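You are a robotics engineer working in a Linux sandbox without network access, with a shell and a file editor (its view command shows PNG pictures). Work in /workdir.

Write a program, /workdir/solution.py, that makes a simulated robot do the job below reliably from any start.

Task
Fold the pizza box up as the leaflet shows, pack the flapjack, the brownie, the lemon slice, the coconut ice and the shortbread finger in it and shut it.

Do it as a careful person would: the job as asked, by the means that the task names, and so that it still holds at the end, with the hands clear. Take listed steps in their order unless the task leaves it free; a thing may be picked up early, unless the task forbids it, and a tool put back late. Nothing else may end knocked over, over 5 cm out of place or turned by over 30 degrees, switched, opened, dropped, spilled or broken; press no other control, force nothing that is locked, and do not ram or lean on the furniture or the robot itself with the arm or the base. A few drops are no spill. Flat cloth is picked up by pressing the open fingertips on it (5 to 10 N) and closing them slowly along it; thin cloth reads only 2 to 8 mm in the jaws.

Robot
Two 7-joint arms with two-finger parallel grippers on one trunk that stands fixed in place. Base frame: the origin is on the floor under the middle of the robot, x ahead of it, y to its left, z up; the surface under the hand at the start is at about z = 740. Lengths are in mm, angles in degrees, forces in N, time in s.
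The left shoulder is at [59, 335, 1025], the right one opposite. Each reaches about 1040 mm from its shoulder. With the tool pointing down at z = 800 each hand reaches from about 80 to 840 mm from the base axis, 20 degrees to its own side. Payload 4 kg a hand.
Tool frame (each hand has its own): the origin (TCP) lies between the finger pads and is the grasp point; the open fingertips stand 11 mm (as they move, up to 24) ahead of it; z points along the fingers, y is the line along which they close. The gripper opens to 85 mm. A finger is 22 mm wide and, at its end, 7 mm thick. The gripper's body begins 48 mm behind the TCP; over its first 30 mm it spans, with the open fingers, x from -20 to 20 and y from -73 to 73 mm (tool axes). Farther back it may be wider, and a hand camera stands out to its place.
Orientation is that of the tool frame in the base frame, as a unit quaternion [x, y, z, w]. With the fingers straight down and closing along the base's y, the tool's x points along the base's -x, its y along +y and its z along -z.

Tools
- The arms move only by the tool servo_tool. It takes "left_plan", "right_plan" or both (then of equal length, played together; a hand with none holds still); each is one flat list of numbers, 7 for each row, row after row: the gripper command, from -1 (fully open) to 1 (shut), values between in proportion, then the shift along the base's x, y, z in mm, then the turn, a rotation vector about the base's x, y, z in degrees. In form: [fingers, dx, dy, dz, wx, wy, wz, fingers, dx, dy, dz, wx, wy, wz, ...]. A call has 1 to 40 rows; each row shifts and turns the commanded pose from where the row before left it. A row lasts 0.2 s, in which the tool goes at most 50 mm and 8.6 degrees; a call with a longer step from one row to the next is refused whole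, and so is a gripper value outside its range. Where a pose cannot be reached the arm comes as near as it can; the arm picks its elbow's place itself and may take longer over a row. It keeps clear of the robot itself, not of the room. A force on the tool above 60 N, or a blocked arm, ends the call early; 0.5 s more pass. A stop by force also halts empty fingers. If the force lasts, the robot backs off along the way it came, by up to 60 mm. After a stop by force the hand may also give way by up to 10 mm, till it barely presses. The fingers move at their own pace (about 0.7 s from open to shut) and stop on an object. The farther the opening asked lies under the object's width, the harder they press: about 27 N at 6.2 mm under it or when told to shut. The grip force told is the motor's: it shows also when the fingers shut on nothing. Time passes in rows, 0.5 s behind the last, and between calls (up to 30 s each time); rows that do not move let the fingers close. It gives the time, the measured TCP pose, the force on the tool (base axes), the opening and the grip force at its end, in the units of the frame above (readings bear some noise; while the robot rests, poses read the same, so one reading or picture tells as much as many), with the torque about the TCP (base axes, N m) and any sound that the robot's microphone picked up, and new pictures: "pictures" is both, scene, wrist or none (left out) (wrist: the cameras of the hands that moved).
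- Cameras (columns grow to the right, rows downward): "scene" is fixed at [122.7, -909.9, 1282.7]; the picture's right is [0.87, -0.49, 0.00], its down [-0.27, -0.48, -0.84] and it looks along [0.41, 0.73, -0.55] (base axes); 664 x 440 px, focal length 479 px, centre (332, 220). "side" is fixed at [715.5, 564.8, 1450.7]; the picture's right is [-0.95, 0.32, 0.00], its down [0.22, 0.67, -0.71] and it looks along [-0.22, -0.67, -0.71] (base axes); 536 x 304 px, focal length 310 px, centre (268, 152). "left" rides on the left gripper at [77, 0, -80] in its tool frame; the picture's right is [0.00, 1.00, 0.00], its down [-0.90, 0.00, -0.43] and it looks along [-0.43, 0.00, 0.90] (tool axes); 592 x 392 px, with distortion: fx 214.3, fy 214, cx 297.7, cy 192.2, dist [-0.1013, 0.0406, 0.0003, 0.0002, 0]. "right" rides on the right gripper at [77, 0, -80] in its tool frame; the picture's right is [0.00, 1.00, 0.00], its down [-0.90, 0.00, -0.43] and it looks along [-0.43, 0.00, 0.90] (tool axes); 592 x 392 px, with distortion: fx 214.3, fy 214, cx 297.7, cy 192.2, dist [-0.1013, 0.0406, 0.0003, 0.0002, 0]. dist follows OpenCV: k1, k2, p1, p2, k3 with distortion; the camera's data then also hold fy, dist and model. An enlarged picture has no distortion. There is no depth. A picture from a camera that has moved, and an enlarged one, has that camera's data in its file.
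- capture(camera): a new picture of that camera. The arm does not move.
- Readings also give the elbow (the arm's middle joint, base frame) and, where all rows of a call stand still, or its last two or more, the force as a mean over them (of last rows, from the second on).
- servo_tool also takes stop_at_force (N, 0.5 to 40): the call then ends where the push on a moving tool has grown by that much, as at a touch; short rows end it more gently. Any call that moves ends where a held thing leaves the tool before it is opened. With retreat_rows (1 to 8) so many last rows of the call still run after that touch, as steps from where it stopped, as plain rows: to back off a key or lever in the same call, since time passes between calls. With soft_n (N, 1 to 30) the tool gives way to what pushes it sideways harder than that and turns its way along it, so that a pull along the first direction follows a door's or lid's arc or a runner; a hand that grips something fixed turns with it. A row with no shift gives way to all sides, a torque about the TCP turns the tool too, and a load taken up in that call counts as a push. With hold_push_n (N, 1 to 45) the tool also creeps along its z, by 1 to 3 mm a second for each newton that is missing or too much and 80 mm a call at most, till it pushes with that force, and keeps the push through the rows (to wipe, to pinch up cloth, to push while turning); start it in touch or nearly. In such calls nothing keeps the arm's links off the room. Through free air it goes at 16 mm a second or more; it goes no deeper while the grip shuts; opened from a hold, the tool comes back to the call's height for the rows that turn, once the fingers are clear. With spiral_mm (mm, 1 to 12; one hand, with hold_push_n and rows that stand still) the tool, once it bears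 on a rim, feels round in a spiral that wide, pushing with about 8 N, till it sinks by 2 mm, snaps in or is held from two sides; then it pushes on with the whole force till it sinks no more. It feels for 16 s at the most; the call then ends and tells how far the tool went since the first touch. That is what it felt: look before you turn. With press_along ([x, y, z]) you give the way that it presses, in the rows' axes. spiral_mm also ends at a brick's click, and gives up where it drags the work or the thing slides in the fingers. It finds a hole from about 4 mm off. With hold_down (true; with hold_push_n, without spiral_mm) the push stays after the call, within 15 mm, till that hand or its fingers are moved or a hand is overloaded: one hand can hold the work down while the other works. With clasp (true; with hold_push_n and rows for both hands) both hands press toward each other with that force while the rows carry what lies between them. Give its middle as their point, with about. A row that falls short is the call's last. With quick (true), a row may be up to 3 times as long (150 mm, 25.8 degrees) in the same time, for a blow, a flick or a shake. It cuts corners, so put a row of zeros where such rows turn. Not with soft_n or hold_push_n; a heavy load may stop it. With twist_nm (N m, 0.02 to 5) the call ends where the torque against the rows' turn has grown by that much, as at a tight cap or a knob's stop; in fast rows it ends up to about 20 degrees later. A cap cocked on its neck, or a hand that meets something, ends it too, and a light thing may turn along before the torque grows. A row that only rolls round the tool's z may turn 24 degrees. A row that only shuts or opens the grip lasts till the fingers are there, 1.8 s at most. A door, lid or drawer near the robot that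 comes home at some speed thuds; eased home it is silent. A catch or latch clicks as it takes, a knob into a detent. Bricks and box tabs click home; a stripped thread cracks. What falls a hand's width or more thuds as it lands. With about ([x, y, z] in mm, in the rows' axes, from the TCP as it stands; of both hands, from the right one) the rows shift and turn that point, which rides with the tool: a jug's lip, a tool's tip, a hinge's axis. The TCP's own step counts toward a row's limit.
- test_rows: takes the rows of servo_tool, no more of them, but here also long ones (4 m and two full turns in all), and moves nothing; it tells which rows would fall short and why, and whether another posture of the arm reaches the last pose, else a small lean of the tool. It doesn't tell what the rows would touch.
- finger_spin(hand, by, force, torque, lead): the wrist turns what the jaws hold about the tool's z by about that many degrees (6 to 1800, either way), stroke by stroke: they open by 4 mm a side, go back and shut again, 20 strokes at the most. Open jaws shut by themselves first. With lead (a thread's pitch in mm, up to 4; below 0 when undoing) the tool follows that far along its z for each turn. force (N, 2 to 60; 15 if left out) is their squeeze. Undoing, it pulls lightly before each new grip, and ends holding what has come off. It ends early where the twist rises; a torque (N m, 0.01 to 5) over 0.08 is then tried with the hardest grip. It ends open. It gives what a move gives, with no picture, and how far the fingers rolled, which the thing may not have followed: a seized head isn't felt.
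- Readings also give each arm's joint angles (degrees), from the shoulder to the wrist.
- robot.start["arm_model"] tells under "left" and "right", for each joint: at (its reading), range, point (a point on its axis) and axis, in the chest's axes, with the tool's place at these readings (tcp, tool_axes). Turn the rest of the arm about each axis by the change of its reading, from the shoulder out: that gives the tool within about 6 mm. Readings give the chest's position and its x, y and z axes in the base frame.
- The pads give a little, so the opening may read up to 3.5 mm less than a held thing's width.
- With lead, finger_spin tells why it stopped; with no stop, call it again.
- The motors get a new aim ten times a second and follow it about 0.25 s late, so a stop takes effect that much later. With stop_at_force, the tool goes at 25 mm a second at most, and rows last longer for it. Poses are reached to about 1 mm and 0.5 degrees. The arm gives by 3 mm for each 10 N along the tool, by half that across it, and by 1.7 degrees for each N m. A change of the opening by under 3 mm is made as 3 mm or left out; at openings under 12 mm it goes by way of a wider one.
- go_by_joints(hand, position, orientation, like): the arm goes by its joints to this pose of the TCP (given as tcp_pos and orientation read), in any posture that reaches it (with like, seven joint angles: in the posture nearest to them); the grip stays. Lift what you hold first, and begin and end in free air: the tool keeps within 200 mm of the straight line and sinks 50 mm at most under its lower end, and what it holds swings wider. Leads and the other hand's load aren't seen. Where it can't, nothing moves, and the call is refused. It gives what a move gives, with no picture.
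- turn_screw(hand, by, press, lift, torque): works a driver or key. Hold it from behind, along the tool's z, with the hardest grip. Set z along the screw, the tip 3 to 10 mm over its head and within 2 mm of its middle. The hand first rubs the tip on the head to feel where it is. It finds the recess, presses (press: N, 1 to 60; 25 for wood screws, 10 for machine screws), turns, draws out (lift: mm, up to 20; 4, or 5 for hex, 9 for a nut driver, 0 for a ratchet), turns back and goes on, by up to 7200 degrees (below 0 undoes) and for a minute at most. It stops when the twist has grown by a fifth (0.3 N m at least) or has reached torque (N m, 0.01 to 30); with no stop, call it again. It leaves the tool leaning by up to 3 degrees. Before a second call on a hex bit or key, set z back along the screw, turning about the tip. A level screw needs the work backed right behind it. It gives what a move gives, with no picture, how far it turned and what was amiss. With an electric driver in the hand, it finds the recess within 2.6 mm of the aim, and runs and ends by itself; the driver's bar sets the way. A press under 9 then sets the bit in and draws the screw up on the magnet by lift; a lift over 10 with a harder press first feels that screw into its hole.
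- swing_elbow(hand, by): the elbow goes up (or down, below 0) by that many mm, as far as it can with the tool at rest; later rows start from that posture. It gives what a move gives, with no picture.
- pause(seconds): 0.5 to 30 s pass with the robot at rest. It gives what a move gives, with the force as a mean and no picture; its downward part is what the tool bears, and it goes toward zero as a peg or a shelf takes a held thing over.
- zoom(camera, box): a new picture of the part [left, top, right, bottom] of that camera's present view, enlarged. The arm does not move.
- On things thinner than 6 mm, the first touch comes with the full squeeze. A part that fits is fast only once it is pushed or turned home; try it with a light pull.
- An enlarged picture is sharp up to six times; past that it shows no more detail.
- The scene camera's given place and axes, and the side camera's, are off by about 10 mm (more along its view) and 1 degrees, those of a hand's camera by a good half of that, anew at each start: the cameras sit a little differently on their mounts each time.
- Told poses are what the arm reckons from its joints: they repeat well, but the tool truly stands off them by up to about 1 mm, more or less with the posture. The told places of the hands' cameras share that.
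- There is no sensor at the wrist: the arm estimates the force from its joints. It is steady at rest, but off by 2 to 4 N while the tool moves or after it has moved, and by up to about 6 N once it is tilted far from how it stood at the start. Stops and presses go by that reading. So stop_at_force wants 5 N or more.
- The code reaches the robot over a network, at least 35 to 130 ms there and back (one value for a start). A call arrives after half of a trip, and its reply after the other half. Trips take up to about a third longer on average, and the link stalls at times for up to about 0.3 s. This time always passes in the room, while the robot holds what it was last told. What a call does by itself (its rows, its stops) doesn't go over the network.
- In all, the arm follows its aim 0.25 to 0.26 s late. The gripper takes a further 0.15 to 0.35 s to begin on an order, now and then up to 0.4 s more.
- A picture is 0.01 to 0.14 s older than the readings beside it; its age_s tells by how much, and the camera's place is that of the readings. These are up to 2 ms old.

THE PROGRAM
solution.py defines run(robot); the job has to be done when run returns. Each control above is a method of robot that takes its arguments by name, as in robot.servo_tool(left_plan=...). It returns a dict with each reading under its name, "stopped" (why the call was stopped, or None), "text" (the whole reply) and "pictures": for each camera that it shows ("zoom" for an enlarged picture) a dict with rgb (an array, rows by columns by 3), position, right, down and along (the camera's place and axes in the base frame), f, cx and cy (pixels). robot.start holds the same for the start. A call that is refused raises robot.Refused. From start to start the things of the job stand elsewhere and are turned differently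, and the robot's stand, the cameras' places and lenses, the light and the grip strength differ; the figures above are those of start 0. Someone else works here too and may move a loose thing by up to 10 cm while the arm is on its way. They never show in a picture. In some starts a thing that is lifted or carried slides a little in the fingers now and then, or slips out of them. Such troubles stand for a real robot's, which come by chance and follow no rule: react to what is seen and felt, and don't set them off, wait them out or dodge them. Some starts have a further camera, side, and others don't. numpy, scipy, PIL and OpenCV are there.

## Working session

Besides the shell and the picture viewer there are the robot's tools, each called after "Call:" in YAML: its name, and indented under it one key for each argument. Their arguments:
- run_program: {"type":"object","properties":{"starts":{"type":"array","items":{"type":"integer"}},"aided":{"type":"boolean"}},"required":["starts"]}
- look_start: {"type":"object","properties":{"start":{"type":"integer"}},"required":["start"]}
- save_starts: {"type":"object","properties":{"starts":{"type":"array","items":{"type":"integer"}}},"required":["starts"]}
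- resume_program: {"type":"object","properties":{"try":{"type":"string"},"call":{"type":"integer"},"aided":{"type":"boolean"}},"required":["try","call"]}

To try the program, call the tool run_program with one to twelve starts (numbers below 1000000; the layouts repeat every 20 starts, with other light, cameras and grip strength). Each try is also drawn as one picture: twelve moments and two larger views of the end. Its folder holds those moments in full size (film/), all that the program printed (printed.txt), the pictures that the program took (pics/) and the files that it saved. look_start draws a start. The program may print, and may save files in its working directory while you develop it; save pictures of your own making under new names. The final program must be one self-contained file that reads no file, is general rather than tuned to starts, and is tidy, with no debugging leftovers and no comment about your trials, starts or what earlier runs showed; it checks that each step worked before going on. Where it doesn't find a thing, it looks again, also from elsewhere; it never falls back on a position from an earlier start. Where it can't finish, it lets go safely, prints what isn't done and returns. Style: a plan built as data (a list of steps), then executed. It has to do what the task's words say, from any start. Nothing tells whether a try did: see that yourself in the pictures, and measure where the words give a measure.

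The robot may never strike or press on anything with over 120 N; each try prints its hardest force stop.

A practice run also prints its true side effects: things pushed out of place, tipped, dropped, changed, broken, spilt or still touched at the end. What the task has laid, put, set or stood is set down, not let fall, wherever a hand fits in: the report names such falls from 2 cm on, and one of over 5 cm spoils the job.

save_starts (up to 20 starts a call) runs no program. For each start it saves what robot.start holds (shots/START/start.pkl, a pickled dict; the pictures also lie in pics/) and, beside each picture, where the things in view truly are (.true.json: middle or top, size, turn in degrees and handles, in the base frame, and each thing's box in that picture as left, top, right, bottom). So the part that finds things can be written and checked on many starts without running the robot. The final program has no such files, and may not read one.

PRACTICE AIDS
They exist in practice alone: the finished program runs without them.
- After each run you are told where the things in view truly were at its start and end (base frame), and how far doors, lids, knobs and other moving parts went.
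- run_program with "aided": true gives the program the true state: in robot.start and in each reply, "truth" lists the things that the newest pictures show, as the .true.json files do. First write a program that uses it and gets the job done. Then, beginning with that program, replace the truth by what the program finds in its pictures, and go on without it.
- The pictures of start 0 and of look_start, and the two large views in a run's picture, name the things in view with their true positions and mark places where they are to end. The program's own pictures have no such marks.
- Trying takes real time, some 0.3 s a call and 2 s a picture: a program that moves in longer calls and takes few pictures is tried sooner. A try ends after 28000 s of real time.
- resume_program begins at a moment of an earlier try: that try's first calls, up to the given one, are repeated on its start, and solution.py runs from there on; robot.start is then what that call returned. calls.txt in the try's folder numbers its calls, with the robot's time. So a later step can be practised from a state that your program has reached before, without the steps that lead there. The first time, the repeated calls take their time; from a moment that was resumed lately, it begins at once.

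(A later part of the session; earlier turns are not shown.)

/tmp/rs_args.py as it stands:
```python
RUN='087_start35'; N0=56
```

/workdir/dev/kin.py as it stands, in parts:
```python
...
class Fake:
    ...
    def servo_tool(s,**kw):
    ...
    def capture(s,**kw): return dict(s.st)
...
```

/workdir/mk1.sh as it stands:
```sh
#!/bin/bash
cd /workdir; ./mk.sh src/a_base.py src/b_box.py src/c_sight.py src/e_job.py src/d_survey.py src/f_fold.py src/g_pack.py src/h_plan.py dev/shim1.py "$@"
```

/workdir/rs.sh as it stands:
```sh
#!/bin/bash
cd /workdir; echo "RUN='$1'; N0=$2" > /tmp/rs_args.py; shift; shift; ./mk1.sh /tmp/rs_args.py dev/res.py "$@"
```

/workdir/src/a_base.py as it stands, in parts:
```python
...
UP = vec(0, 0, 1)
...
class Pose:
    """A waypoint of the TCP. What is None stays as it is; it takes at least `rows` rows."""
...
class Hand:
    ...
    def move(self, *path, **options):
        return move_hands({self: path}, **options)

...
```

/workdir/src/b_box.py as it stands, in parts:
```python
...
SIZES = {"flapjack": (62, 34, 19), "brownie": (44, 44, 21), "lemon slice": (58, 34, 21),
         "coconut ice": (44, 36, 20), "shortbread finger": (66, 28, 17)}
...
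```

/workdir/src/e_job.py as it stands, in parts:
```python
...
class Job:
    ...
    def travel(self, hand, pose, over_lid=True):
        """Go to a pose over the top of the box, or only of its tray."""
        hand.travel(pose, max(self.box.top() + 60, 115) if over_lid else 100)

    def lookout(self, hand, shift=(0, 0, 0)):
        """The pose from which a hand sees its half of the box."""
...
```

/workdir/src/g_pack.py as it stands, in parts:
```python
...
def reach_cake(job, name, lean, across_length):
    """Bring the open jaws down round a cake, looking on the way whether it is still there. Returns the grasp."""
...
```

```bash
cd /workdir && cat /tmp/x3.py; echo ----; cat /tmp/x5.py; ls -la /tmp/x*.py; for r in 061 062 063 064 065 066; do echo == $r; head -c 1800 runs/${r}_start1/log.txt; done; grep -n "SIZES = " -A3 src/*.py
```

```text
def experiment(job):
    h=job.left; b=job.box; log('j',h.read('joint angles').round(),'F',h.read('ft_force'),'w',h.read('width'),h.read('grasp_force'),'tip',b.local(Pose(h.place,h.axes,h.width).tip()),'z',spin(-b.yaw)@h.axes[:,2]*100,'y',spin(-b.yaw)@h.axes[:,1]*100)
    log({SH[k]:round(job.robot.T[k]['now']) for k in SH if k in job.robot.T}); log(job.robot.start['text'][:400])
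    z=job.robot.zoom(camera='scene',box=[300,100,620,340]) if 0 else None
----
def experiment(job):
    h=job.left; r=job.robot; T=r.T
    log('tip',Pose(h.place,h.axes,h.width).tip(),'w',h.read('width'),h.read('grasp_force'),'z',h.axes[:,2]*100,'stopped',r.start['stopped'],T.get('flapjack'))
    log(r.start['text'][:260])
-rw-r--r-- 1 agent agent 995 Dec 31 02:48 /tmp/x.py
-rw-r--r-- 1 agent agent 660 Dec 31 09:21 /tmp/x1.py
-rw-r--r-- 1 agent agent 690 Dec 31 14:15 /tmp/x2.py
-rw-r--r-- 1 agent agent 155 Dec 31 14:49 /tmp/x2b.py
-rw-r--r-- 1 agent agent 457 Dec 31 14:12 /tmp/x3.py
-rw-r--r-- 1 agent agent 265 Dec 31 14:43 /tmp/x4.py
-rw-r--r-- 1 agent agent 246 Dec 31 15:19 /tmp/x5.py
== 061
   [320] shor misfit 1.42 d=[ 0.  -1.  -0.2] err=[ 0.3 -0.2]
shortbread finger 28 a:-1.2/0.7 b:-3.6/4.5 | a:-1.2/1.0 b:-3.6/4.5 | a:-1.2/1.3 b:-3.6/4.9 | D:-3.2/4.2 D:-3.2/3.9 D:-2.8/3.3 | a:-2.4/2.3 b:-3.6/4.5
   [379] flap misfit 0.89 d=[ 0.  -1.2 -5. ] err=[1.3 0.2]
flapjack 34 a:-1.6/1.4 b:-4.0/4.0 | a:-2.5/2.0 b:-3.6/1.2! | a:-1.6/0.0 b:-4.4/1.3 | D:-4.0/1.0 D:-3.6/0.9 D:-4.4/1.1 | a:-1.6/0.1 b:-4.0/1.0
   [439] brow misfit 1.63 d=[-3.   1.  -0.2] err=[-1.9  0.8]
brownie 44 a:-2.8/1.5 b:-3.6/1.0!! | a:-1.6/0.1 b:-4.0/1.3 | a:-1.2/0.0 b:-3.6/0.9! | D:-4.0/1.3 D:-3.6/0.8 D:-4.4/1.8 | a:-1.6/0.1 b:-4.0/1.5
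end 499 817.6 real 243
== 062
   [320] shor misfit 1.42 d=[ 0.  -0.8 -0.2] 
shortbread finger
end 324 616.6 real 8
== 063
   [320] shor misfit 1.43 d=[ 0.2 -0.8 -0.2] 
shortbread finger
14 1.40 -3.2/3.3 -3.2/3.5 -3.2/4.0 -3.2/3.3
14 1.20 -3.2/3.5 -2.8/3.6 -2.8/4.0 -2.8/3.4
14 1.60 -3.6/4.2 -3.2/3.8 -3.2/3.7 -3.2/3.9
20 1.20 -3.2/3.2 -3.2/3.6 -3.2/3.2 -3.2/3.9
25 2.00 -4.0/16.8 -4.4/2.1 -4.4/1.2 -4.4/0.9
30 1.40 -4.0/0.8 -4.0/0.6 -4.0/1.5 -4.0/0.9
30 1.10 -5.2/3.4 -5.2/2.8 -5.2/2.9 -5.2/2.7
35 1.90 -8.8/15.5! -4.4/0.8 -4.4/0.5 -4.4/0.5
40 1.40 -4.4/0.6 -4.4/0.8 -4.4/1.4 -4.4/1.0
45 1.40 -4.0/0.3 -4.0/0.8 -4.0/0.1 -4.0/0.1
3 1.10 -4.0/0.0 -4.0/0.1 -4.0/0.0 -4.0/0.5
3 1.10 -4.0/0.0 -4.0/0.0 -4.0/0.1 -4.0/0.0
   [397] lemo misfit 1.39 d=[ 0.  -2.  -1.5] 
lemon slice
14 1.40 -4.0/3.3 -4.0/3.6 -4.0/3.9 -4.0/3.6
14 1.10 -4.0/3.3 -4.0/4.0 -4.0/3.7 -4.0/4.0
14 2.00 -4.0/3.7 -4.4/0.0 -4.0/1.0 -4.0/0.4
20 2.30 -4.0/0.0! -3.6/0.9 -3.6/0.7 -3.6/0.9
25 1.20 -4.0/1.3 -4.0/0.3 -4.4/0.7 -4.0/0.7
30 1.20 -3.6/1.1 -4.0/1.4 -4.0/0.5 -4.0/1.0
30 1.40 -3.6/0.4 -3.6/0.9 -3.6/0.5 -3.6/0.9
35 1.40 -4.0/1.2 -4.0/1.1 -4.4/1.7 -4.4/0.8
40 1.50 -3.2/1.2 -3.2/0.9 -3.2/1.1 -3.2/1.3
45 1.80 -3.6/0.8 -3.6/1.4 -3.6/0.4 -3.6/0.7
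3 1.20 -4.4/1.0 -4.4/1.2 -4.4/1.2 -4.4/0.8
3 1.00 -4.0/1.1 -4.0/0.6 -4.0/1.3 -4.0/1.0
end 472 801.5 real 213
== 064
still 1.2:-0.3,-0.3 1.2:-0.3,-0.3 1.4:-0.3,-0.3 1.1:-0.3,-0.3 1.1:-0.3,-0.3 1.4:-0.3,-0.3 1.2:-0.3,-0.3 1.4:-0.3,-0.3 1.2:-0.3,-0.3 1.2:-0.3,-0.3 1.3:-0.3,-0.3 1.1:-0.3,-0.3 1.2:-0.3,-0.3 1.2:-0.3,-0.3 1.4:-0.3,-0.3 1.4:-0.3,-0.3 1.3:-0.3,-0.3 1.2:-0.3,-0.3 1.4:-0.3,-0.3 1.2:-0.3,-0.3 1.2:-0.3,-0.3 1.1:-0.3,-0.3 1.1:-0.3,-0.3 1.1:-0.3,-0.3 1.4:-0.3,-0.3 1.2:-0.3,-0.3 1.2:-0.3,-0.3 1.2:-0.3,-0.3 1.2:-0.3,-0.3 1.3:-0.3,-0.3
move1 1.3:-0.3,-0.3 1.3:-0.3,-0.3 1.3:-0.3,-0.3 1.2:-0.3,-0.3 1.2:-0.3,-0.3 1.3:-0.3,-0.3 1.3:-0.3,-0.3 1.3:-0.3,-0.3 1.3:-0.3,-0.3 1.3:-0.3,-0.3 1.2:-0.3,-0.3 1.2:-0.3,-0.3 1.3:-0.3,-0.3 1.3:-0.3,-0.3 1.3:-0.3,-0.3 1.2:-0.3,-0.3 1.2:-0.3,-0.3 1.3:-0.3,-0.3 1.3:-0.3,-0.3 1.3:-0.3,-0.3 1.3:-0.3,-0.3 1.2:-0.3,-0.3 1.3:-0.3,-0.3 1.3:-0.3,-0.3 1.3:-0.3,-0.3 1.3:-0.3,-0.3 1.3:-0.3,-0.3 1.3:-0.3,-0.3 1.2:-0.3,-0.3 1.2:-0.3,-0.3
move3 1.2:-0.3,-0.3 1.2:-0.3,-0.3 1.2:-0.3,-0.3 1.2:-0.3,-0.3 1.1:-0.3,-0.3 1.2:-0.3,-0.3 1.2:-0.3,-0.3 1.2:-0.3,-0.3 1.2:-0.3,-0.3 1.2:-0.3,-0.3 1.2:-0.3,-0.3 1.1:-0.3,-0.3 1.2:-0.3,-0.3 1.2:-0.3,-0.3 1.2:-0.3,-0.3 1.1:0.5,0.5 1.1:0.5,0.5 1.2:0.5,0.5 1.2:0.5,0.5 1.2:0.5,0.5 1.2:0.5,0.5 1.2:0.5,0.5 1.1:0.5,0.5 1.1:0.5,0.5 1.2:0.5,0.5 1.2:0.5,0.5 1.2:0.5,0.5 1.1:0.5,0.5 1.2:-0.3,-0.3 1.2:-0.3,-0.3
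time_s: 1042.6
left_tcp_pos: [419.2, -47.6, 1000.9]
left_orientation: [0.993, -0.005, 0.0, 0.12]
left_ft_force: [-0.7, -0.3, -0.9]
left_torque: [0.18, -0.17, -0.17]
left_width: 29.2
left_grasp_force: 0.1
left_joint angles: [45.7, 24.4, 8.5, 85.5, -16.2, 62.5, -31.1]
left_elbow: [186.0, 209.1, 1406.9]
right_tcp_pos: [414.5, -371.6, 1000.3]
right_orientation: [0.993, -0.008, 0.001, -0.119]
right_ft_force: [1.8, -0.5, -2.5]
right_torque: [-0.04, 0.29, -0.03]
right_width: 84.8
right_grasp_force: 0.1
right_joint angles: [-52.0, 16.7, -43.0, 102.4,== 065
   [320] shor misfit 1.43 d=[ 0.2 -0.8 -0.2] 
shortbread finger 28
(1.5, -2) -2.0/0.1 -2.0/0.1 -2.0/0.1 -2.0/0.1 -2.0/0.1 -2.0/0.1 -2.0/0.1
(-2,) -2.0/0.1 -2.0/0.1 -2.0/0.1 -2.0/0.0 -2.0/0.1 -2.0/0.1 -2.0/0.1
(0.5, -3) -2.6/1.0 -2.4/1.1 -2.8/1.1 -2.4/1.1 -2.4/0.9 -2.8/1.1 -2.4/0.8
(-3,) -2.4/0.9 -2.8/1.0 -2.4/1.1 -2.4/0.6 -2.8/1.5 -2.8/1.0 -2.4/1.1
   [450] lemo misfit 1.39 d=[-0.5 -1.8 -1.5] 
lemon slice 34
(1.5, -2) -1.8/1.5 -1.6/1.4 -1.4/0.3 -2.0/1.1 -1.6/1.0 -1.2/0.7 -2.0/0.5
(-2,) -1.6/0.9 -1.2/1.0 -2.0/1.0 -1.6/1.1 -1.2/0.8 -2.0/1.1 -1.6/1.1
(0.5, -3) -4.0/2.3 -2.8/1.4 -2.4/0.8 -2.4/0.6 -2.8/0.9 -2.4/1.0 -2.2/0.8
(-3,) -2.8/1.2 -2.4/1.0 -2.4/0.9 -2.8/1.3 -2.4/1.0 -2.4/0.6 -2.8/0.9
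   [580] flap misfit 0.94 d=[ 0.  -0.8 -5.2] 
flapjack 34
(1.5, -2) -2.4/2.0 -1.6/1.5 -1.6/1.6 -2.4/2.0 -1.6/0.1 -1.6/0.1 -1.6/0.1
(-2,) -1.6/0.0 -1.6/0.1 -1.6/0.1 -1.6/0.2 -1.6/0.1 -1.6/0.1 -1.6/0.1
(0.5, -3) -2.4/1.3 -2.0/0.8 -2.8/1.1 -2.4/1.2 -2.0/1.0 -2.8/1.5 -2.4/0.8
(-3,) -2.0/1.1 -2.8/0.8(1.6s,-2.8/1.0) -2.4/0.7 -2.0/1.2 -2.8/1.0 -2.4/1.2 -2.0/0.7
   [710] brow misfit 1.55 d=[-3.  1.  1.] 
brownie 44
(1.5, -2) -1.6/0.8 -1.2/1.1 -1.8/1.0 -1.6/1.2 -3.2/2.0 -1.8/0.9 -1.6/1.1
(-2,) -1.6/1.1!(1.8s,-1.6/0.7) -1.6/0.6(1.6s,-1.6/1.0) -1.6/0.8!(1.9s,-1.6/0.7) -1.2/1.4!(2.0s,8.0/0.0) -2.8/1.5 -1.6/1.1 -3.2/2.0
(0.5, -3) -2.4/1.3 -2.4/1.1 -3.6/2.1 -3.6/1.9 -3.2/2.2 -3.6/1.9 -2.4/0.8
(-3,) -3.6/1.6 -3.2/1.8 -3.2/2.2 -3.6/1.9 -3.6/1.9 -3.6/1.9 -2.4/0.6!(2.0s,6.4/1.6)
   [840] coco misfit 0.93 d=[-0.8  0.2  0.8] 
coconut ice 36
(1.5, -2) -3.2/1.8 -1.6/0.9 -1.6/1.0 -2.8/1.4 -1.4/0.9 -2.8/1.5 -1.6/1.4
(-2,) -3.2/1.6 -1.8/0.9 -1.6/1.2 -2.8/1.7 -1.6/1.0!(2.4s,-2.0/0.1) -1.6/0.6 -1.6/0.2
(0.5, -3) -4.4/1.8 -4.4/1.6 -4.4/1.3 -2.8/0.8 -2.8/1.2 -4.4/1.5 -4.4/1.4
(-3,) -2.8/1.4 -2.6/0.9 -4.4/1.6 -4.4/1.== 066
   [320] shor misfit 1.43 d=[ 0.2 -0.8 -0.2] err=[0.6 0. ]
shortbread finger 28 1.6 0.98 [-1.3 -0.3 19.6] t0 f0.7
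   [-0.2  0.3 19.2] t0 f1.1 [-0.6 -0.2 19.3] t0 f0.9
   [-0.7  0.5 19. ] t0 f1.0 [-0.7  0.5 19.4] t0 f1.3
   [340] lemo misfit 1.40 d=[-2.  -1.  -0.8] err=[-0.4 -0.2]
lemon slice 34 1.6 2.25 [-0.6  0.4 16.9] t0 f2.3
   [-0.5 -0.5 16.6] t0 f2.5 [-0.9  0.1 16.5] t0 f2.5
   [-0.4  0.1 16.8] t0 f1.9 [-0.1  0.8 16.4] t0 f2.0
   [360] flap misfit 0.94 d=[ 0.2 -1.  -5. ] err=[1.6 0.5]
flapjack 34 1.6 0.95 [-1.7  0.2 18.7] t0 f1.0
   [-2.  -0.1 18.2] t0 f1.3 [-1.6 -0.4 17.9] t0 f0.8
   [-1.8  0.5 18.1] t0 f1.1 [-1.1  0.2 18.1] t0 f0.7
   [380] brow misfit 1.58 d=[-2.5  0.8  1.2] err=[-1.4  0.5]
brownie 44 1.6 0.62 [-1.4 -0.  16.8] t0 f0.3
   [-1.9  0.4 16.6] t0 f0.7 [-2.1 -0.5 16.6] t0 f0.4
   [-2.1 -0.3 16.3] t0 f0.3 [-2.1 -0.1 16.3] t0 f0.8
   [400] coco misfit 0.90 d=[-0.2  0.2  0.8] err=[ 1.6 -0.2]
coconut ice 36 1.6 1.6 [-2.   0.3 17.1] t0 f1.8
   [-2.4 -0.2 17.5] t0 f1.3 [-2.1 -0.5 17.6] t0 f1.6
   [-2.9 -0.1 16.9] t0 f1.4 [-2.6  0.2 16.6] t0 f1.7
end 418 740.3 real 209
src/b_box.py:187:SIZES = {"flapjack": (62, 34, 19), "brownie": (44, 44, 21), "lemon slice": (58, 34, 21),
src/b_box.py-188-         "coconut ice": (44, 36, 20), "shortbread finger": (66, 28, 17)}
src/b_box.py-189-
src/b_box.py-190-
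```

```bash
cd /workdir && cat > dev/g0.py <<'E'
import numpy as np, time
def log(*a):
    with open('log.txt','a') as f: print(*a,file=f)
def cmd(w): return float(np.clip(1-2*w/85,-1,1))
def row(w,dz=0): return [cmd(w),0,0,dz,0,0,0]
E
cat > /tmp/g1.py <<'E'
def run(robot):
    log(robot.start['text'][:330].replace('\n','; '))
    r=robot.test_rows(left_plan=row(42)); log('test',list(r)[:30], r['text'][:200])
    r=robot.capture(camera='left'); log('cap',list(r)[:30])
    w0=28
    for trial in range(8):
        t0=robot.servo_tool(left_plan=row(w0+14)*3)['time_s']
        r=robot.servo_tool(left_plan=row(w0-3)); out=[f"{r['time_s']-t0:.2f}:{r['left_width']-w0:.1f}/{r['left_grasp_force']}{'!' if r['stopped'] else ''}"]
        for k in range(5):
            r=robot.servo_tool(left_plan=row(w0-3)); out.append(f"{r['time_s']-t0:.2f}:{r['left_width']-w0:.1f}/{r['left_grasp_force']}{'!' if r['stopped'] else ''}")
            if r['stopped']: log(r['text'][:400].replace('\n','; '))
        log(*out)
E
cat dev/g0.py /tmp/g1.py > solution.py
```

```text
(no output)
```

Call:
resume_program:
  try: "093_start56"
  call: 379

```text
start 56: the program ran to its end; ended at 694 s after 58 calls; force stops 0; side effects: wj shortbread broken; picture: runs/094_start56/film.png
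truly, at the start (base frame, mm): pizza box middle [427.0, -295.0, 741.0], turned -176.0 degrees; flapjack middle [625.0, -96.0, 749.0], turned -177.0 degrees; pizza box inside top [427.0, -297.0, 743.0], turned -176.0 degrees; brownie middle [475.0, 204.0, 750.0], turned -2.0 degrees; lemon slice middle [590.0, 62.0, 750.0], turned -37.0 degrees; coconut ice middle [458.0, 42.0, 750.0], turned 46.0 degrees; shortbread finger middle [351.0, 108.0, 748.0], turned -14.0 degrees; pizza box left side middle [542.0, -288.0, 741.0], turned to 0.0 degrees (shut 90.0, open 0.0); pizza box left front ear middle [534.0, -166.0, 741.0], turned to -0.0 degrees (shut 90.0, open 0.0); pizza box front wall middle [419.0, -175.0, 741.0], turned to -0.0 degrees (shut 90.0, open 0.0); pizza box wall top middle [418.0, -147.0, 741.0], turned to -0.0 degrees (shut 90.0, open 0.0); pizza box inner wall middle [416.0, -120.0, 741.0], turned to 0.0 degrees (shut 90.0, open 0.0); pizza box left back ear middle [550.0, -408.0, 741.0], turned to 0.0 degrees (shut 90.0, open 0.0); pizza box back wall middle [435.0, -416.0, 741.0], turned to -0.0 degrees (shut 90.0, open 0.0); pizza box right side middle [312.0, -302.0, 741.0], turned to 0.0 degrees (shut 90.0, open 0.0); pizza box right front ear middle [304.0, -180.0, 741.0], turned to -0.0 degrees (shut 90.0, open 0.0)
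truly, at the end (base frame, mm): pizza box middle [434.0, -201.0, 741.0], turned -180.0 degrees; flapjack middle [469.0, -243.0, 752.0], turned 90.0 degrees; pizza box inside top [434.0, -202.0, 743.0], turned -180.0 degrees; brownie middle [398.0, -254.0, 753.0], turned 0.0 degrees; lemon slice middle [470.0, -167.0, 753.0], turned -90.0 degrees; coconut ice middle [398.0, -150.0, 753.0], turned 0.0 degrees; shortbread finger middle [351.0, 107.0, 748.0], turned -14.0 degrees; pizza box lid flap middle [435.0, -496.0, 851.0], turned to 103.1 degrees (shut 90.0, open 0.0); pizza box lid middle [434.0, -424.0, 799.0], turned to -1.5 degrees (shut 90.0, open 0.0); pizza box right lid wing middle [336.0, -422.0, 814.0], turned to 52.9 degrees (shut 90.0, open 0.0); pizza box right front ear middle [371.0, -107.0, 766.0], turned to 89.6 degrees (shut 90.0, open 0.0); pizza box left lid wing middle [532.0, -421.0, 814.0], turned to 56.5 degrees (shut 90.0, open 0.0); pizza box front wall middle [434.0, -104.0, 766.0], turned to 89.5 degrees (shut 90.0, open 0.0); pizza box wall top middle [434.0, -107.0, 790.0], turned to 80.6 degrees (shut 90.0, open 0.0); pizza box inner wall middle [434.0, -111.0, 767.0], turned to 98.4 degrees (shut 90.0, open 0.0); pizza box left front ear middle [496.0, -107.0, 766.0], turned to 89.6 degrees (shut 90.0, open 0.0)
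truly, parts that move: pizza box left side turns from 90 (shut) to 0 (open) degrees: 0 at the start, -0.1 to 146.5 on the way, 89.4 at the end; pizza box left front ear turns from 90 (shut) to 0 (open) degrees: -0 at the start, -27.9 to 147.2 on the way, 89.6 at the end; pizza box front wall turns from 90 (shut) to 0 (open) degrees: -0 at the start, -0 to 92.5 on the way, 89.5 at the end; pizza box wall top turns from 90 (shut) to 0 (open) degrees: -0 at the start, -0 to 97.8 on the way, 80.6 at the end; pizza box inner wall turns from 90 (shut) to 0 (open) degrees: 0 at the start, 0 to 108.9 on the way, 98.4 at the end; pizza box left back ear turns from 90 (shut) to 0 (open) degrees: 0 at the start, -27.9 to 163.5 on the way, 96 at the end; pizza box back wall turns from 90 (shut) to 0 (open) degrees: -0 at the start, -0 to 30.8 on the way, 25.2 at the end; pizza box right side turns from 90 (shut) to 0 (open) degrees: 0 at the start, 0 to 144.5 on the way, 88.7 at the end
```

```bash
cd /workdir && cat runs/094_start56/log.txt
```

```text
time_s: 641.0; left_tcp_pos: [345.3, 109.4, 767.9]; left_orientation: [0.984, -0.121, 0.128, 0.016]; left_ft_force: [-0.2, -0.5, 0.2]; left_torque: [0.15, -0.08, 0.05]; left_width: 42.3; left_grasp_force: 0.1; left_joint angles: [53.4, 33.6, 12.8, 136.3, -3.9, -2.2, -25.5]; left_elbow: [204.0, 146.1, 1374.9]; right_tcp_pos: [419.0, -442.
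test ['stopped', 'text', 'every row is in reach', 'pictures'] every row is in reach
cap ['stopped', 'text', 'taken', 'pictures']
time_s: 644.4; left_tcp_pos: [345.5, 108.4, 767.3]; left_orientation: [0.984, -0.122, 0.128, 0.017]; left_ft_force: [-0.6, 0.6, 1.2]; left_mean force: [-0.43, 0.11, 1.47]; left_torque: [-0.01, 0.01, 0.02]; left_width: 24.8; left_grasp_force: 0.0; left_joint angles: [53.4, 33.7, 12.7, 136.2, -3.9, -2.3, -25.6]; left_elbow: [205.0, 144.8, 1374.0]; right_tcp_pos: [419.0, -442.8, 1001.1]; right_orientation: [0.9
1.20:-6.4/22.0 2.10:-3.2/0.0! 2.80:-3.2/0.0 3.60:-3.2/0.1 4.40:-3.2/0.1 5.10:-3.2/0.1
1.20:-3.2/0.1 1.90:-3.2/0.0 2.70:-3.2/0.0 3.50:-3.2/0.0 4.20:-3.2/0.0 5.00:-3.2/0.1
1.30:-3.2/0.1 2.10:-3.2/0.0 2.90:-3.2/0.2 3.60:-3.2/0.0 4.40:-3.2/0.0 5.20:-3.2/0.1
1.20:-3.2/0.0 2.00:-3.2/0.1 2.70:-3.2/0.0 3.50:-3.2/0.1 4.30:-3.2/0.0 5.10:-3.2/0.0
1.20:-3.2/0.1 2.00:-3.2/0.0 2.70:-3.2/0.0 3.50:-3.2/0.0 4.30:-3.2/0.1 5.10:-3.2/0.2
1.20:-3.2/0.0 2.00:-3.2/0.1 2.70:-3.2/0.0 3.50:-3.2/0.1 4.30:-3.2/0.1 5.00:-3.2/0.0
1.20:-3.2/0.0 1.90:-3.2/0.0 2.70:-3.2/0.1 3.50:-3.2/0.2 4.30:-3.2/0.0 5.10:-3.2/0.1
1.40:-3.2/0.1 2.20:-3.2/0.1 2.90:-3.2/0.1 3.70:-3.2/0.0 4.50:-3.2/0.0 5.30:-3.2/0.0
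```

```bash
cd /workdir && cat > /tmp/g1.py <<'E'
def run(robot):
    w0=28
    for give,n in ((0.5,4),(1,8),(1.4,12),(1.8,14),(2.2,14),(2.6,10)):
        log('give',give)
        for trial in range(n):
            t0=robot.servo_tool(left_plan=row(w0+14)*2)['time_s']; out=[]
            for k in range(3):
                r=robot.servo_tool(left_plan=row(w0-give)); out.append(f"{r['time_s']-t0:.1f}:{r['left_width']-w0:.1f}/{r['left_grasp_force']}{'!' if r['stopped'] else ''}")
            log('  ',*out)
E
cat dev/g0.py /tmp/g1.py > solution.py
```

```text
(no output)
```

Call:
resume_program:
  try: "093_start56"
  call: 379

```text
start 56: the program ran to its end; ended at 900 s after 248 calls; force stops 0; side effects: none; picture: runs/095_start56/film.png
truly, at the start (base frame, mm): pizza box middle [427.0, -295.0, 741.0], turned -176.0 degrees; flapjack middle [625.0, -96.0, 749.0], turned -177.0 degrees; pizza box inside top [427.0, -297.0, 743.0], turned -176.0 degrees; brownie middle [475.0, 204.0, 750.0], turned -2.0 degrees; lemon slice middle [590.0, 62.0, 750.0], turned -37.0 degrees; coconut ice middle [458.0, 42.0, 750.0], turned 46.0 degrees; shortbread finger middle [351.0, 108.0, 748.0], turned -14.0 degrees; pizza box left side middle [542.0, -288.0, 741.0], turned to 0.0 degrees (shut 90.0, open 0.0); pizza box left front ear middle [534.0, -166.0, 741.0], turned to -0.0 degrees (shut 90.0, open 0.0); pizza box front wall middle [419.0, -175.0, 741.0], turned to -0.0 degrees (shut 90.0, open 0.0); pizza box wall top middle [418.0, -147.0, 741.0], turned to -0.0 degrees (shut 90.0, open 0.0); pizza box inner wall middle [416.0, -120.0, 741.0], turned to 0.0 degrees (shut 90.0, open 0.0); pizza box left back ear middle [550.0, -408.0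, 741.0], turned to 0.0 degrees (shut 90.0, open 0.0); pizza box back wall middle [435.0, -416.0, 741.0], turned to -0.0 degrees (shut 90.0, open 0.0); pizza box right side middle [312.0, -302.0, 741.0], turned to 0.0 degrees (shut 90.0, open 0.0); pizza box right front ear middle [304.0, -180.0, 741.0], turned to -0.0 degrees (shut 90.0, open 0.0)
truly, at the end (base frame, mm): pizza box middle [434.0, -201.0, 741.0], turned -180.0 degrees; flapjack middle [469.0, -243.0, 752.0], turned 90.0 degrees; pizza box inside top [434.0, -202.0, 743.0], turned -180.0 degrees; brownie middle [398.0, -254.0, 753.0], turned 0.0 degrees; lemon slice middle [470.0, -167.0, 753.0], turned -90.0 degrees; coconut ice middle [398.0, -150.0, 753.0], turned 0.0 degrees; shortbread finger middle [351.0, 107.0, 748.0], turned -14.0 degrees; pizza box lid flap middle [435.0, -496.0, 851.0], turned to 103.1 degrees (shut 90.0, open 0.0); pizza box lid middle [434.0, -424.0, 799.0], turned to -1.5 degrees (shut 90.0, open 0.0); pizza box right lid wing middle [336.0, -422.0, 814.0], turned to 52.9 degrees (shut 90.0, open 0.0); pizza box left lid wing middle [532.0, -421.0, 814.0], turned to 56.5 degrees (shut 90.0, open 0.0); pizza box front wall middle [434.0, -104.0, 766.0], turned to 89.5 degrees (shut 90.0, open 0.0); pizza box wall top middle [434.0, -107.0, 790.0], turned to 80.6 degrees (shut 90.0, open 0.0); pizza box inner wall middle [434.0, -111.0, 767.0], turned to 98.4 degrees (shut 90.0, open 0.0); pizza box left front ear middle [496.0, -107.0, 766.0], turned to 89.6 degrees (shut 90.0, open 0.0); pizza box back wall middle [434.0, -319.0, 752.0], turned to 25.2 degrees (shut 90.0, open 0.0)
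truly, parts that move: pizza box left side turns from 90 (shut) to 0 (open) degrees: 0 at the start, 0 to 0 on the way, 0 at the end; pizza box left front ear turns from 90 (shut) to 0 (open) degrees: -0 at the start, -0 to 89.6 on the way, 89.6 at the end; pizza box front wall turns from 90 (shut) to 0 (open) degrees: -0 at the start, -0 to 89.5 on the way, 89.5 at the end; pizza box wall top turns from 90 (shut) to 0 (open) degrees: -0 at the start, -0 to 80.6 on the way, 80.6 at the end; pizza box inner wall turns from 90 (shut) to 0 (open) degrees: 0 at the start, 0 to 98.4 on the way, 98.4 at the end; pizza box left back ear turns from 90 (shut) to 0 (open) degrees: 0 at the start, 0 to 0 on the way, 0 at the end; pizza box back wall turns from 90 (shut) to 0 (open) degrees: -0 at the start, -0 to 25.2 on the way, 25.2 at the end; pizza box right side turns from 90 (shut) to 0 (open) degrees: 0 at the start, 0 to 0 on the way, 0 at the end
```

```bash
cd /workdir && cat runs/095_start56/log.txt
```

```text
give 0.5
   1.1:-0.4/0.9 1.9:-0.4/1.1 2.7:-0.4/1.2
   1.2:0.1/1.3 2.0:0.1/0.9 2.7:0.1/0.7
   1.3:0.1/0.3 2.1:0.1/0.1 2.9:0.1/0.3
   1.2:0.1/0.1 1.9:0.1/0.1 2.7:0.1/0.1
give 1
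   1.3:-0.9/1.3 2.1:-0.4/1.4 3.1:-0.4/1.2
   1.2:-0.4/1.1 2.0:-0.4/1.1 2.7:-0.4/0.7
   1.3:0.1/1.2 2.1:0.1/1.4 2.9:0.1/0.8
   1.2:-0.9/1.5 2.0:-0.9/0.6 2.7:-0.9/0.5
   1.2:-0.4/0.7 1.9:-0.4/0.9 2.7:-0.4/1.5
   1.2:0.1/1.0 1.9:0.1/0.5 2.7:0.1/1.4
   1.3:-0.9/0.6 2.2:-0.9/1.4 3.0:-0.9/0.5
   1.1:-0.9/1.2 1.9:-0.4/1.4 2.7:-0.4/1.7
give 1.4
   1.2:-1.1/0.8 2.0:-1.1/0.8 2.7:-1.1/1.0
   1.2:-1.1/0.5 2.0:-0.9/0.8 2.7:-0.9/0.8
   1.3:-2.5/2.4 2.1:-2.5/2.5 2.9:-2.5/2.6
   1.1:-1.1/0.8 2.0:-1.1/2.0 2.7:-1.1/1.1
   1.2:-0.9/1.0 1.9:-1.1/0.7 2.7:-1.1/0.9
   1.1:-0.9/1.3 1.9:-0.4/0.5 2.7:-0.9/1.1
   1.4:-1.1/1.2 2.2:-1.1/1.3 2.9:-1.1/1.0
   1.2:-1.1/1.0 2.0:-1.1/1.2 2.8:-1.1/1.2
   1.4:-2.5/1.9 2.2:-2.5/2.6 2.9:-2.5/2.0
   1.2:-1.1/1.4 1.9:-1.1/0.9 2.7:-1.1/1.2
   1.1:-1.1/0.6 1.9:-1.1/1.1 2.7:-1.1/0.8
   1.2:-0.9/1.5 2.0:-0.9/1.0 2.8:-0.9/0.9
give 1.8
   1.3:-1.1/1.6 2.1:-1.1/1.4 2.9:-1.1/1.1
   1.4:-2.7/2.0 2.2:-2.5/2.3 2.9:-2.5/1.9
   1.2:-1.1/0.9 1.9:-1.1/1.3 2.7:-1.1/1.2
   1.3:-2.5/2.4 2.1:-2.5/2.7 2.9:-2.5/1.7
   1.1:-1.1/1.3 1.9:-1.1/1.2 2.7:-1.1/1.1
   1.2:-5.9/18.5 1.9:-1.5/0.1! 2.7:-1.5/0.1
   1.2:-1.5/0.0 2.0:-1.5/0.0 2.7:-1.5/0.0
   1.2:-1.5/0.0 2.0:-1.5/0.1 2.7:-1.5/0.1
   1.3:-1.5/0.0 2.1:-1.5/0.2 2.9:-1.5/0.0
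   1.2:-1.5/0.1 2.0:-1.5/0.0 2.8:-1.5/0.0
   1.2:-1.5/0.1 2.1:-1.5/0.1 2.9:-1.5/0.0
   1.1:-1.5/0.1 1.9:-1.5/0.0 2.7:-1.5/0.0
   1.2:-1.5/0.1 2.0:-1.5/0.0 2.7:-1.5/0.2
   1.2:-1.5/0.1 1.9:-1.5/0.0 2.7:-1.5/0.1
give 2.2
   1.3:-2.5/0.7 2.1:-2.5/0.6 2.9:-2.5/0.8
   1.2:-2.5/0.2 2.0:-2.5/0.2 2.7:-2.5/0.0
   1.2:-2.5/0.1 1.9:-2.5/0.0 2.7:-2.5/0.0
   1.3:-2.5/0.0 2.1:-2.5/0.0 2.9:-2.5/0.1
   1.2:-2.5/0.0 2.0:-2.5/0.0 2.7:-2.5/0.1
   1.2:-2.5/0.1 1.9:-2.5/0.0 2.7:-2.5/0.1
   1.1:-2.5/0.0 1.9:-2.5/0.0 2.7:-2.5/0.1
   1.2:-2.5/0.0 2.0:-2.5/0.0 2.7:-2.5/0.2
   1.2:-2.5/0.1 1.9:-2.5/0.1 2.7:-2.5/0.0
   1.2:-2.5/0.0 1.9:-2.5/0.1 2.7:-2.5/0.0
   1.2:-2.5/0.0 2.0:-2.5/0.1 2.7:-2.5/0.1
   1.2:-2.5/0.1 1.9:-2.5/0.0 2.7:-2.5/0.0
   1.2:-2.5/0.1 1.9:-2.5/0.1 2.7:-2.5/0.1
   1.2:-2.5/0.0 2.0:-2.5/0.0 2.8:-2.5/0.1
give 2.6
   1.2:-2.5/0.0 2.0:-2.5/0.0 2.7:-2.5/0.1
   1.1:-2.5/0.0 1.9:-2.5/0.0 2.7:-2.5/0.0
   1.2:-2.5/0.1 1.9:-2.5/0.1 2.7:-2.5/0.1
   1.2:-2.5/0.2 2.0:-2.5/0.0 2.8:-2.5/0.0
   1.2:-2.5/0.0 1.9:-2.5/0.1 2.7:-2.5/0.0
   1.1:-2.5/0.0 1.9:-2.5/0.1 2.7:-2.5/0.0
   1.1:-2.5/0.0 1.9:-2.5/0.1 2.7:-2.5/0.0
   1.2:-2.5/0.0 2.0:-2.5/0.1 2.7:-2.5/0.1
   1.2:-2.5/0.1 1.9:-2.5/0.1 2.7:-2.5/0.1
   1.2:-2.5/0.0 2.0:-2.5/0.1 2.8:-2.5/0.0
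```

```bash
cd /workdir; grep -n "^pack the flapjack" runs/087_start*/log.txt; cat dev/res.py; cat src/e_job.py
```

```text
runs/087_start26/log.txt:92:pack the flapjack @346 j3 16 -48
runs/087_start32/log.txt:92:pack the flapjack @328 j3 4 -34
runs/087_start35/log.txt:94:pack the flapjack @348 j3 15 -30
runs/087_start37/log.txt:91:pack the flapjack @329 j3 11 -29


def restore(robot):
    S=pickle.load(open(f'/workdir/runs/{RUN}/data.pkl','rb'))['states']; K=max(k for k in S if k<=N0); st=S[K]
    job=Job(robot); job.box=Box(**st['box']); job.edge=Edge(*st['edge']); job.cakes={k:Cake(**c) for k,c in st['cakes'].items()}
    job.packed=st.get('packed',{k for k,c in job.cakes.items() if c.z>741})
    job.goal=Box(**(st.get('goal') or st['box']))
    job.hold=globals()[st['hold']] if st['hold'] else None
    for h in job.hands.values():
        job.eyes[h].mount,job.eyes[h].table=st['eyes'][h.name]; h.holding=st['hands'][h.name][3]
        if K==N0: h.place,h.axes,h.width,h.holding=st['hands'][h.name]
    robot.job=job
    return job,st['step']
def _run(robot):
    job,name=restore(robot)
    if 'experiment' in globals(): return experiment(job)
    names=[s.name for s in PLAN]
    for step in PLAN[names.index(name):]:
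        prev=[s for s in PLAN[:PLAN.index(step)+1] if s.action in (drag,slide)]
        try: perform(job,step,prev[-1] if prev and prev[-1] is not step else None)
        except (Failed,robot.Refused) as t: print('Could not',step.name,t); job.withdraw(); return
        if step.name==globals().get('STOP'): return


# ---------------------------------------------------------------------------------------------
# The work place
# ---------------------------------------------------------------------------------------------

@dataclass(frozen=True)
class Hold:
    """One hand pressing on a point of the box. `tool` is as for `leaning`, in the box frame."""
    hand: str
    point: tuple
    tool: tuple
    width: float
    force: float

    def way_up(self, axes):
        """The way to come and go: along the fingers where they lean over the tray, else straight."""
        return -axes[:, 2] / -axes[2, 2] if self.tool[1] < -0.8 else UP

    def pose(self, job, height):
        pose = job.box.tip(self.point, leaning(*self.tool), self.width)
        if self.width == 0:
            pose = job.hands[self.hand].within_reach(pose)
        return pose.shifted(tip_drop(pose.axes, self.width) * UP + height * self.way_up(pose.axes))


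@dataclass(frozen=True)
class Site:
    """A place for the box. At a `yaw` of 180 its right side lies along the table's edge.

    Its middle is `inset` in from the edge, but `least_x` from the robot, and `room` from the cakes.
    The nearer the edge, the farther (by `spread`) it lies out past the right shoulder."""
    inset: float
    y: float
    least_x: float = 0
    spread: float = 0
    room: float = 15
    play: float = 5
    yaw: float = 180


class Job:
    """The two hands and what is known of the things on the table."""

    def __init__(self, robot):
        self.robot = robot
        self.hands = {name: Hand(robot, name) for name in SHOULDERS}
        self.left, self.right = self.hands["left"], self.hands["right"]
        self.eyes = {hand: Eye(robot, hand) for hand in self.hands.values()}
        self.box = self.goal = self.edge = self.hold = self.wanted_hold = None
        self.cakes, self.packed = {}, set()

    def travel(self, hand, pose, over_lid=True):
        """Go to a pose over the top of the box, or only of its tray."""
        hand.travel(pose, max(self.box.top() + 60, 115) if over_lid else 100)

    def lookout(self, hand, shift=(0, 0, 0)):
        """The pose from which a hand sees its half of the box."""
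        if hand is self.left:
            point, lean = vec(17, -150, 250), -0.25
        else:
            point, lean = vec(17, 290 if self.wanted_hold is ON_LID else 170, 250), 0.25
        point[2] = max(point[2], self.box.top() + 50)
        return hand.within_reach(self.box.tip(point + shift, leaning(0, lean, 180), 85))

    def free_hands(self):
        return [hand for hand in self.hands.values() if not hand.holding]

    def views(self):
        return [self.eyes[hand].view() for hand in self.free_hands()]

    def glance(self):
        """Locate the box from where the free hands are. Tells whether it was seen."""
        return locate_box(self.box, self.views())

    def go_to(self, poses):
        """Take hands to their poses, first the one that makes room for the other."""
        for hand in sorted(poses, key=lambda hand: (hand.place[1] - poses[hand].place[1]) * SHOULDERS[hand.name][1]):
            self.travel(hand, poses[hand])

    def look(self, close_ups=()):
        """Locate the box from the lookouts, or failing that from around them.

        Angles that look alike from there are told apart by views from close up."""
        for shift in ((0, 0, 0), (-40, 0, 40), (50, 0, 60)):
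            self.go_to({hand: self.lookout(hand, shift) for hand in self.free_hands()})
            for hand in self.free_hands():
                hand.mend_posture()
            views = self.views()
            if close_ups and locate_box(self.box, [*views, *close_ups]) or locate_box(self.box, views):
                return
        raise Failed("the box is not to be seen")

    def has_moved(self):
        """Whether a quick look shows the box somewhere else. From close up, it may show too little to tell."""
        seen = replace(self.box)
        return locate_box(seen, self.views()) and not seen.is_at(self.box, 12)

    def approach(self, *holds):
        """Bring hands down to their holds, looking twice on the way whether the box is still there."""
        def poses(height):
            return {self.hands[hold.hand]: hold.pose(self, height) for hold in holds}

        for attempt in range(6):
            self.go_to(poses(85))
            if not self.glance() and attempt % 2 == 0:
                self.look()
            elif all(np.linalg.norm(hand.place - pose.place) < 10 for hand, pose in poses(85).items()):
                move_hands({hand: [pose.slow(3)] for hand, pose in poses(22).items()})
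                if not self.has_moved():
                    move_hands({hand: [pose.slow(3)] for hand, pose in poses(2).items()})
                    return
                self.look()
        raise Failed("the box does not stay in its place")

    def take_hold(self, hold):
        """Change to this hold on the box, or to none."""
        self.wanted_hold = hold
        if self.hold and hold is not self.hold:
            self.release()
            self.look()
        if hold and hold is not self.hold:
            self.approach(hold)
            self.hold = hold
            self.hands[hold.hand].press(hold.force)
            if hold is ON_LID:
                self.box.rock("back wall", "base")
                self.look()

    def release(self):
        hand = self.hands[self.hold.hand]
        hand.let_go(70 * self.hold.way_up(hand.axes))
        if self.hold is ON_LID:
            self.box.rock("base", "back wall")
        self.hold = None

    def past_edge(self, y):
        """The x in the box frame at which a finger, at this y, hangs just clear of the table's edge."""
        return self.edge.inset(self.box.point(0, y, 0)) + 25

    def box_at(self, site):
        """The box as it would stand at a site, or as near to the right of it as the cakes allow."""
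        cakes = [cake.corners() for name, cake in self.cakes.items() if name not in self.packed]
        wanted = site.y + site.spread * (self.edge.x - 320)
        for y in np.arange(wanted, wanted - 150, -10):
            x = max(self.edge.x + self.edge.slope * y + site.inset, site.least_x)
            goal = replace(self.box, x=x, y=y, yaw=site.yaw - bearing((1, self.edge.slope)))
            on_the_way = [self.box.between(goal, share) for share in np.linspace(0.1, 1, 10)]
            if all(goal.gap(cake) >= site.room and box.gap(cake) >= min(12, self.box.gap(cake) - 1)
                   for cake in cakes for box in on_the_way):
                return goal
        raise Failed("the cakes leave no room for the box")

    def withdraw(self):
        """Let go of everything and lift the hands clear. A hand that the other one hinders gets a second turn."""
        for hand in 2 * sorted(self.hands.values(), key=lambda hand: hand.holding):
            try:
                if self.hold and self.hold.hand == hand.name:
                    self.release()
                hand.let_go()
                hand.sync()
                if hand.place[2] < TABLE + 270:
                    hand.move(hand.within_reach(Pose(vec(*hand.place[:2], TABLE + 290), hand.axes, hand.width)))
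            except (Failed, self.robot.Refused) as trouble:
                print(f"The {hand.name} hand could not withdraw: {trouble}.")
```

```bash
cd /workdir && cat > /tmp/x6.py <<'E'
def experiment(job):
    h=job.left; r=job.robot; r.step='x'
    job.travel(job.right, job.lookout(job.right, (0, 70, 0)))
    def raw(w,n=1):
        return r.r.servo_tool(left_plan=[float(np.clip(1-2*w/85,-1,1)),0,0,0,0,0,0]*n)
    for name in SIZES:
        az,w0=reach_cake(job,name,15,False); log(name,w0)
        for give,n in ((0.3,5),(0.7,10),(1.0,14),(1.3,14)):
            out=[]
            for k in range(n):
                a=raw(w0-give); b=raw(w0-give,3)
                out.append(f"{b['left_width']-w0:.1f}/{(a['left_grasp_force']+b['left_grasp_force'])/2:.1f}"+('!' if a['stopped'] or b['stopped'] else '')+(f"[{a['left_width']-w0:.1f}]" if abs(a['left_width']-b['left_width'])>0.7 else ''))
                raw(w0+14)
            log('  ',give,*out)
        h.move(Pose(h.place+100*UP))
E
./rs.sh 087_start26 346 /tmp/x6.py
```

```text
(no output)
```

Call:
resume_program:
  try: "087_start26"
  call: 346
  aided: true

```text
start 26: the program ran to its end; ended at 1383 s after 677 calls; force stops 0; side effects: none; picture: runs/096_start26/film.png
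truly, at the start (base frame, mm): pizza box middle [360.0, -161.0, 741.0], turned -163.0 degrees; flapjack middle [434.0, 159.0, 749.0], turned -28.0 degrees; pizza box inside top [361.0, -163.0, 743.0], turned -163.0 degrees; brownie middle [276.0, 90.0, 750.0], turned -92.0 degrees; lemon slice middle [403.0, 247.0, 750.0], turned 40.0 degrees; coconut ice middle [605.0, 201.0, 750.0], turned 29.0 degrees; shortbread finger middle [590.0, 64.0, 748.0], turned 76.0 degrees; box leaflet middle [698.0, -230.0, 873.0], turned -89.0 degrees; pizza box left side middle [471.0, -128.0, 741.0], turned to 0.0 degrees (shut 90.0, open 0.0); pizza box left back ear middle [505.0, -243.0, 741.0], turned to 0.0 degrees (shut 90.0, open 0.0); pizza box back wall middle [395.0, -277.0, 741.0], turned to -0.0 degrees (shut 90.0, open 0.0); pizza box left front ear middle [436.0, -11.0, 741.0], turned to -0.0 degrees (shut 90.0, open 0.0); pizza box left lid wing middle [530.0, -361.0, 741.0], turned to 0.0 degrees (shut 90.0, open 0.0); pizza box front wall middle [326.0, -45.0, 741.0], turned to -0.0 degrees (shut 90.0, open 0.0); pizza box lid middle [428.0, -388.0, 741.0], turned to 0.0 degrees (shut 90.0, open 0.0); pizza box wall top middle [318.0, -19.0, 741.0], turned to -0.0 degrees (shut 90.0, open 0.0)
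truly, at the end (base frame, mm): pizza box middle [435.0, -200.0, 741.0], turned -180.0 degrees; flapjack middle [434.0, 158.0, 749.0], turned -27.0 degrees; pizza box inside top [435.0, -202.0, 743.0], turned -180.0 degrees; brownie middle [276.0, 91.0, 750.0], turned -92.0 degrees; lemon slice middle [402.0, 248.0, 750.0], turned 39.0 degrees; coconut ice middle [603.0, 203.0, 750.0], turned 29.0 degrees; shortbread finger middle [591.0, 63.0, 748.0], turned 76.0 degrees; pizza box lid flap middle [438.0, -506.0, 834.0], turned to 101.0 degrees (shut 90.0, open 0.0); pizza box lid middle [437.0, -429.0, 787.0], turned to -0.0 degrees (shut 90.0, open 0.0); pizza box right lid wing middle [338.0, -428.0, 802.0], turned to 49.6 degrees (shut 90.0, open 0.0); pizza box left front ear middle [497.0, -106.0, 766.0], turned to 89.6 degrees (shut 90.0, open 0.0); pizza box left lid wing middle [535.0, -426.0, 803.0], turned to 56.0 degrees (shut 90.0, open 0.0); pizza box wall top middle [435.0, -107.0, 790.0], turned to 81.3 degrees (shut 90.0, open 0.0); pizza box front wall middle [435.0, -104.0, 766.0], turned to 89.5 degrees (shut 90.0, open 0.0); pizza box inner wall middle [435.0, -111.0, 767.0], turned to 97.7 degrees (shut 90.0, open 0.0); pizza box back wall middle [436.0, -320.0, 749.0], turned to 19.0 degrees (shut 90.0, open 0.0)
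truly, parts that move: pizza box left side turns from 90 (shut) to 0 (open) degrees: 0 at the start, 0 to 146.5 on the way, 89.9 at the end; pizza box left back ear turns from 90 (shut) to 0 (open) degrees: 0 at the start, -27.9 to 163.7 on the way, 96.2 at the end; pizza box back wall turns from 90 (shut) to 0 (open) degrees: -0 at the start, -0 to 19.9 on the way, 19 at the end; pizza box left front ear turns from 90 (shut) to 0 (open) degrees: -0 at the start, -27.9 to 147.5 on the way, 89.6 at the end; pizza box left lid wing turns from 90 (shut) to 0 (open) degrees: 0 at the start, -0.1 to 104 on the way, 56 at the end; pizza box front wall turns from 90 (shut) to 0 (open) degrees: -0 at the start, -0 to 92.4 on the way, 89.5 at the end; pizza box lid turns from 90 (shut) to 0 (open) degrees: 0 at the start, 0 to 3.9 on the way, -0 at the end; pizza box wall top turns from 90 (shut) to 0 (open) degrees: -0 at the start, -0 to 98.5 on the way, 81.3 at the end
```

```bash
cd /workdir && grep -v misfit runs/096_start26/log.txt
```

```text
flapjack 34
   0.3 -0.4/0.4 0.0/0.6 0.0/0.1 0.0/0.1 0.0/0.1
   0.7 -0.4/0.9 0.0/0.4 -0.4/0.8 0.0/1.4 0.0/0.2 -0.4/1.4 0.0/0.8 -0.4/0.6 0.0/1.1 0.0/0.3
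   1.0 -0.4/0.8 0.0/0.7 -0.4/1.2 0.0/0.9 -0.4/0.9 0.0/0.8 -0.4/1.1 0.0/1.1 -0.4/0.9 0.0/0.8 -0.4/1.1 0.0/1.1 -0.4/0.9 0.0/1.1
   1.3 -0.4/1.1 -1.1/0.7 -2.4/2.2 -1.1/1.5 -0.4/0.8 -1.1/1.0 -0.4/0.7 -1.1/0.7 -0.4/0.6 -1.1/1.1 -0.4/0.8 -0.9/0.9 -0.4/1.4 -0.9/1.0
brownie 44
   0.3 -0.1/0.2 -0.1/0.1 -0.1/0.1 -0.1/0.1 -0.1/0.1
   0.7 -0.4/1.1 -0.1/0.7 -0.4/0.9 -0.1/0.2 -0.4/1.2 -0.1/1.1 -0.4/0.9 -0.1/0.6 -0.4/1.3 -0.1/0.8
   1.0 -0.4/1.1 -0.1/0.8 -0.4/0.8 -0.1/0.9 -0.4/0.7 -0.1/0.7 -0.4/1.1 -0.1/1.4 -0.4/0.5 -0.1/1.1 -0.4/0.9 -0.1/0.4 -0.4/0.6 -0.1/0.9
   1.3 -0.4/1.1 -1.2/0.6 -0.8/0.2![-3.6] -1.2/1.0 -0.4/0.6 -1.2/1.1 -0.4/0.9 -1.2/1.2 -1.2/0.8[-0.4] -0.4/1.6 -0.4/0.6! -0.8/0.8 -0.4/0.4! -0.8/1.1
lemon slice 34
   0.3 0.0/0.3 0.0/0.1 0.0/0.1 0.0/0.0 0.0/0.1
   0.7 -0.4/0.6 0.0/0.5 -0.4/0.8 0.0/1.0 0.0/0.2 -0.4/1.2 0.0/0.8 0.0/0.2 -0.4/0.9 0.0/0.8
   1.0 -0.4/0.6 0.0/1.2 -0.4/0.3 0.0/0.5 -0.4/0.9 0.0/0.8 -0.4/1.2 0.0/1.1 -0.4/1.2 0.0/1.1 -0.4/1.0 0.0/0.9 -0.4/0.7 0.0/1.1
   1.3 -0.4/0.5 -1.1/1.1 -0.4/0.7 -1.1/0.6 -0.4/0.8 -1.1/1.1 -0.4/0.6 -1.1/1.0 -0.9/0.8 -1.1/0.6 -0.4/0.9 -1.1/1.1 -0.4/1.4 -1.1/1.0
coconut ice 36
   0.3 0.0/0.2 0.0/0.1 0.0/0.0 0.0/0.1 0.0/0.1
   0.7 -0.5/0.6 0.0/0.9 -0.5/1.1 0.0/0.8 -0.5/0.9 0.0/0.8 -0.5/1.1 0.0/1.1 -0.5/0.9 0.0/0.9
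   1.0 -0.5/0.9 0.0/1.0 -0.5/1.1 0.0/1.5 -0.5/1.1 0.0/0.6 -0.5/1.2 0.0/0.8 -0.5/0.8 0.0/1.1 -0.5/1.0 0.0/1.3 -0.5/1.3 0.0/0.7
   1.3 -0.5/0.9 -1.2/0.8 -1.2/6.4![-2.0] -0.8/0.8 -2.4/1.5 -0.8/0.9 -0.5/0.4 -0.8/1.1 -0.5/0.9 -0.8/1.2 -0.5/0.9 -0.8/1.1 -0.5/0.8 -0.8/0.6
shortbread finger 28
   0.3 0.1/0.2 0.1/0.1 0.1/0.0 0.1/0.1 0.1/0.1
   0.7 -0.4/0.6 0.1/1.2 -0.4/1.1 0.1/1.2 -0.4/0.8 0.1/0.6 -0.4/1.1 0.1/1.1 -0.4/1.0 0.1/1.1
   1.0 -0.4/0.7 0.1/0.9 -0.4/0.9 0.1/0.9 -0.4/0.8 0.1/0.7 -0.4/1.0 0.1/0.8 -0.4/0.9 0.1/0.9 -0.4/0.8 0.1/0.8 -0.4/0.9 0.1/0.6
   1.3 -0.4/8.7![-2.8] -0.4/0.6! -0.9/1.2 -0.9/1.1! -0.4/0.3! -0.9/0.9 -0.9/7.8![-3.6] -0.9/6.7![-4.8] -0.9/6.7![-4.4] -0.9/7.8![-3.6] -0.4/0.5! -0.9/0.8 -0.4/0.8 -0.9/1.4
end 378 1383.3 real 913
```

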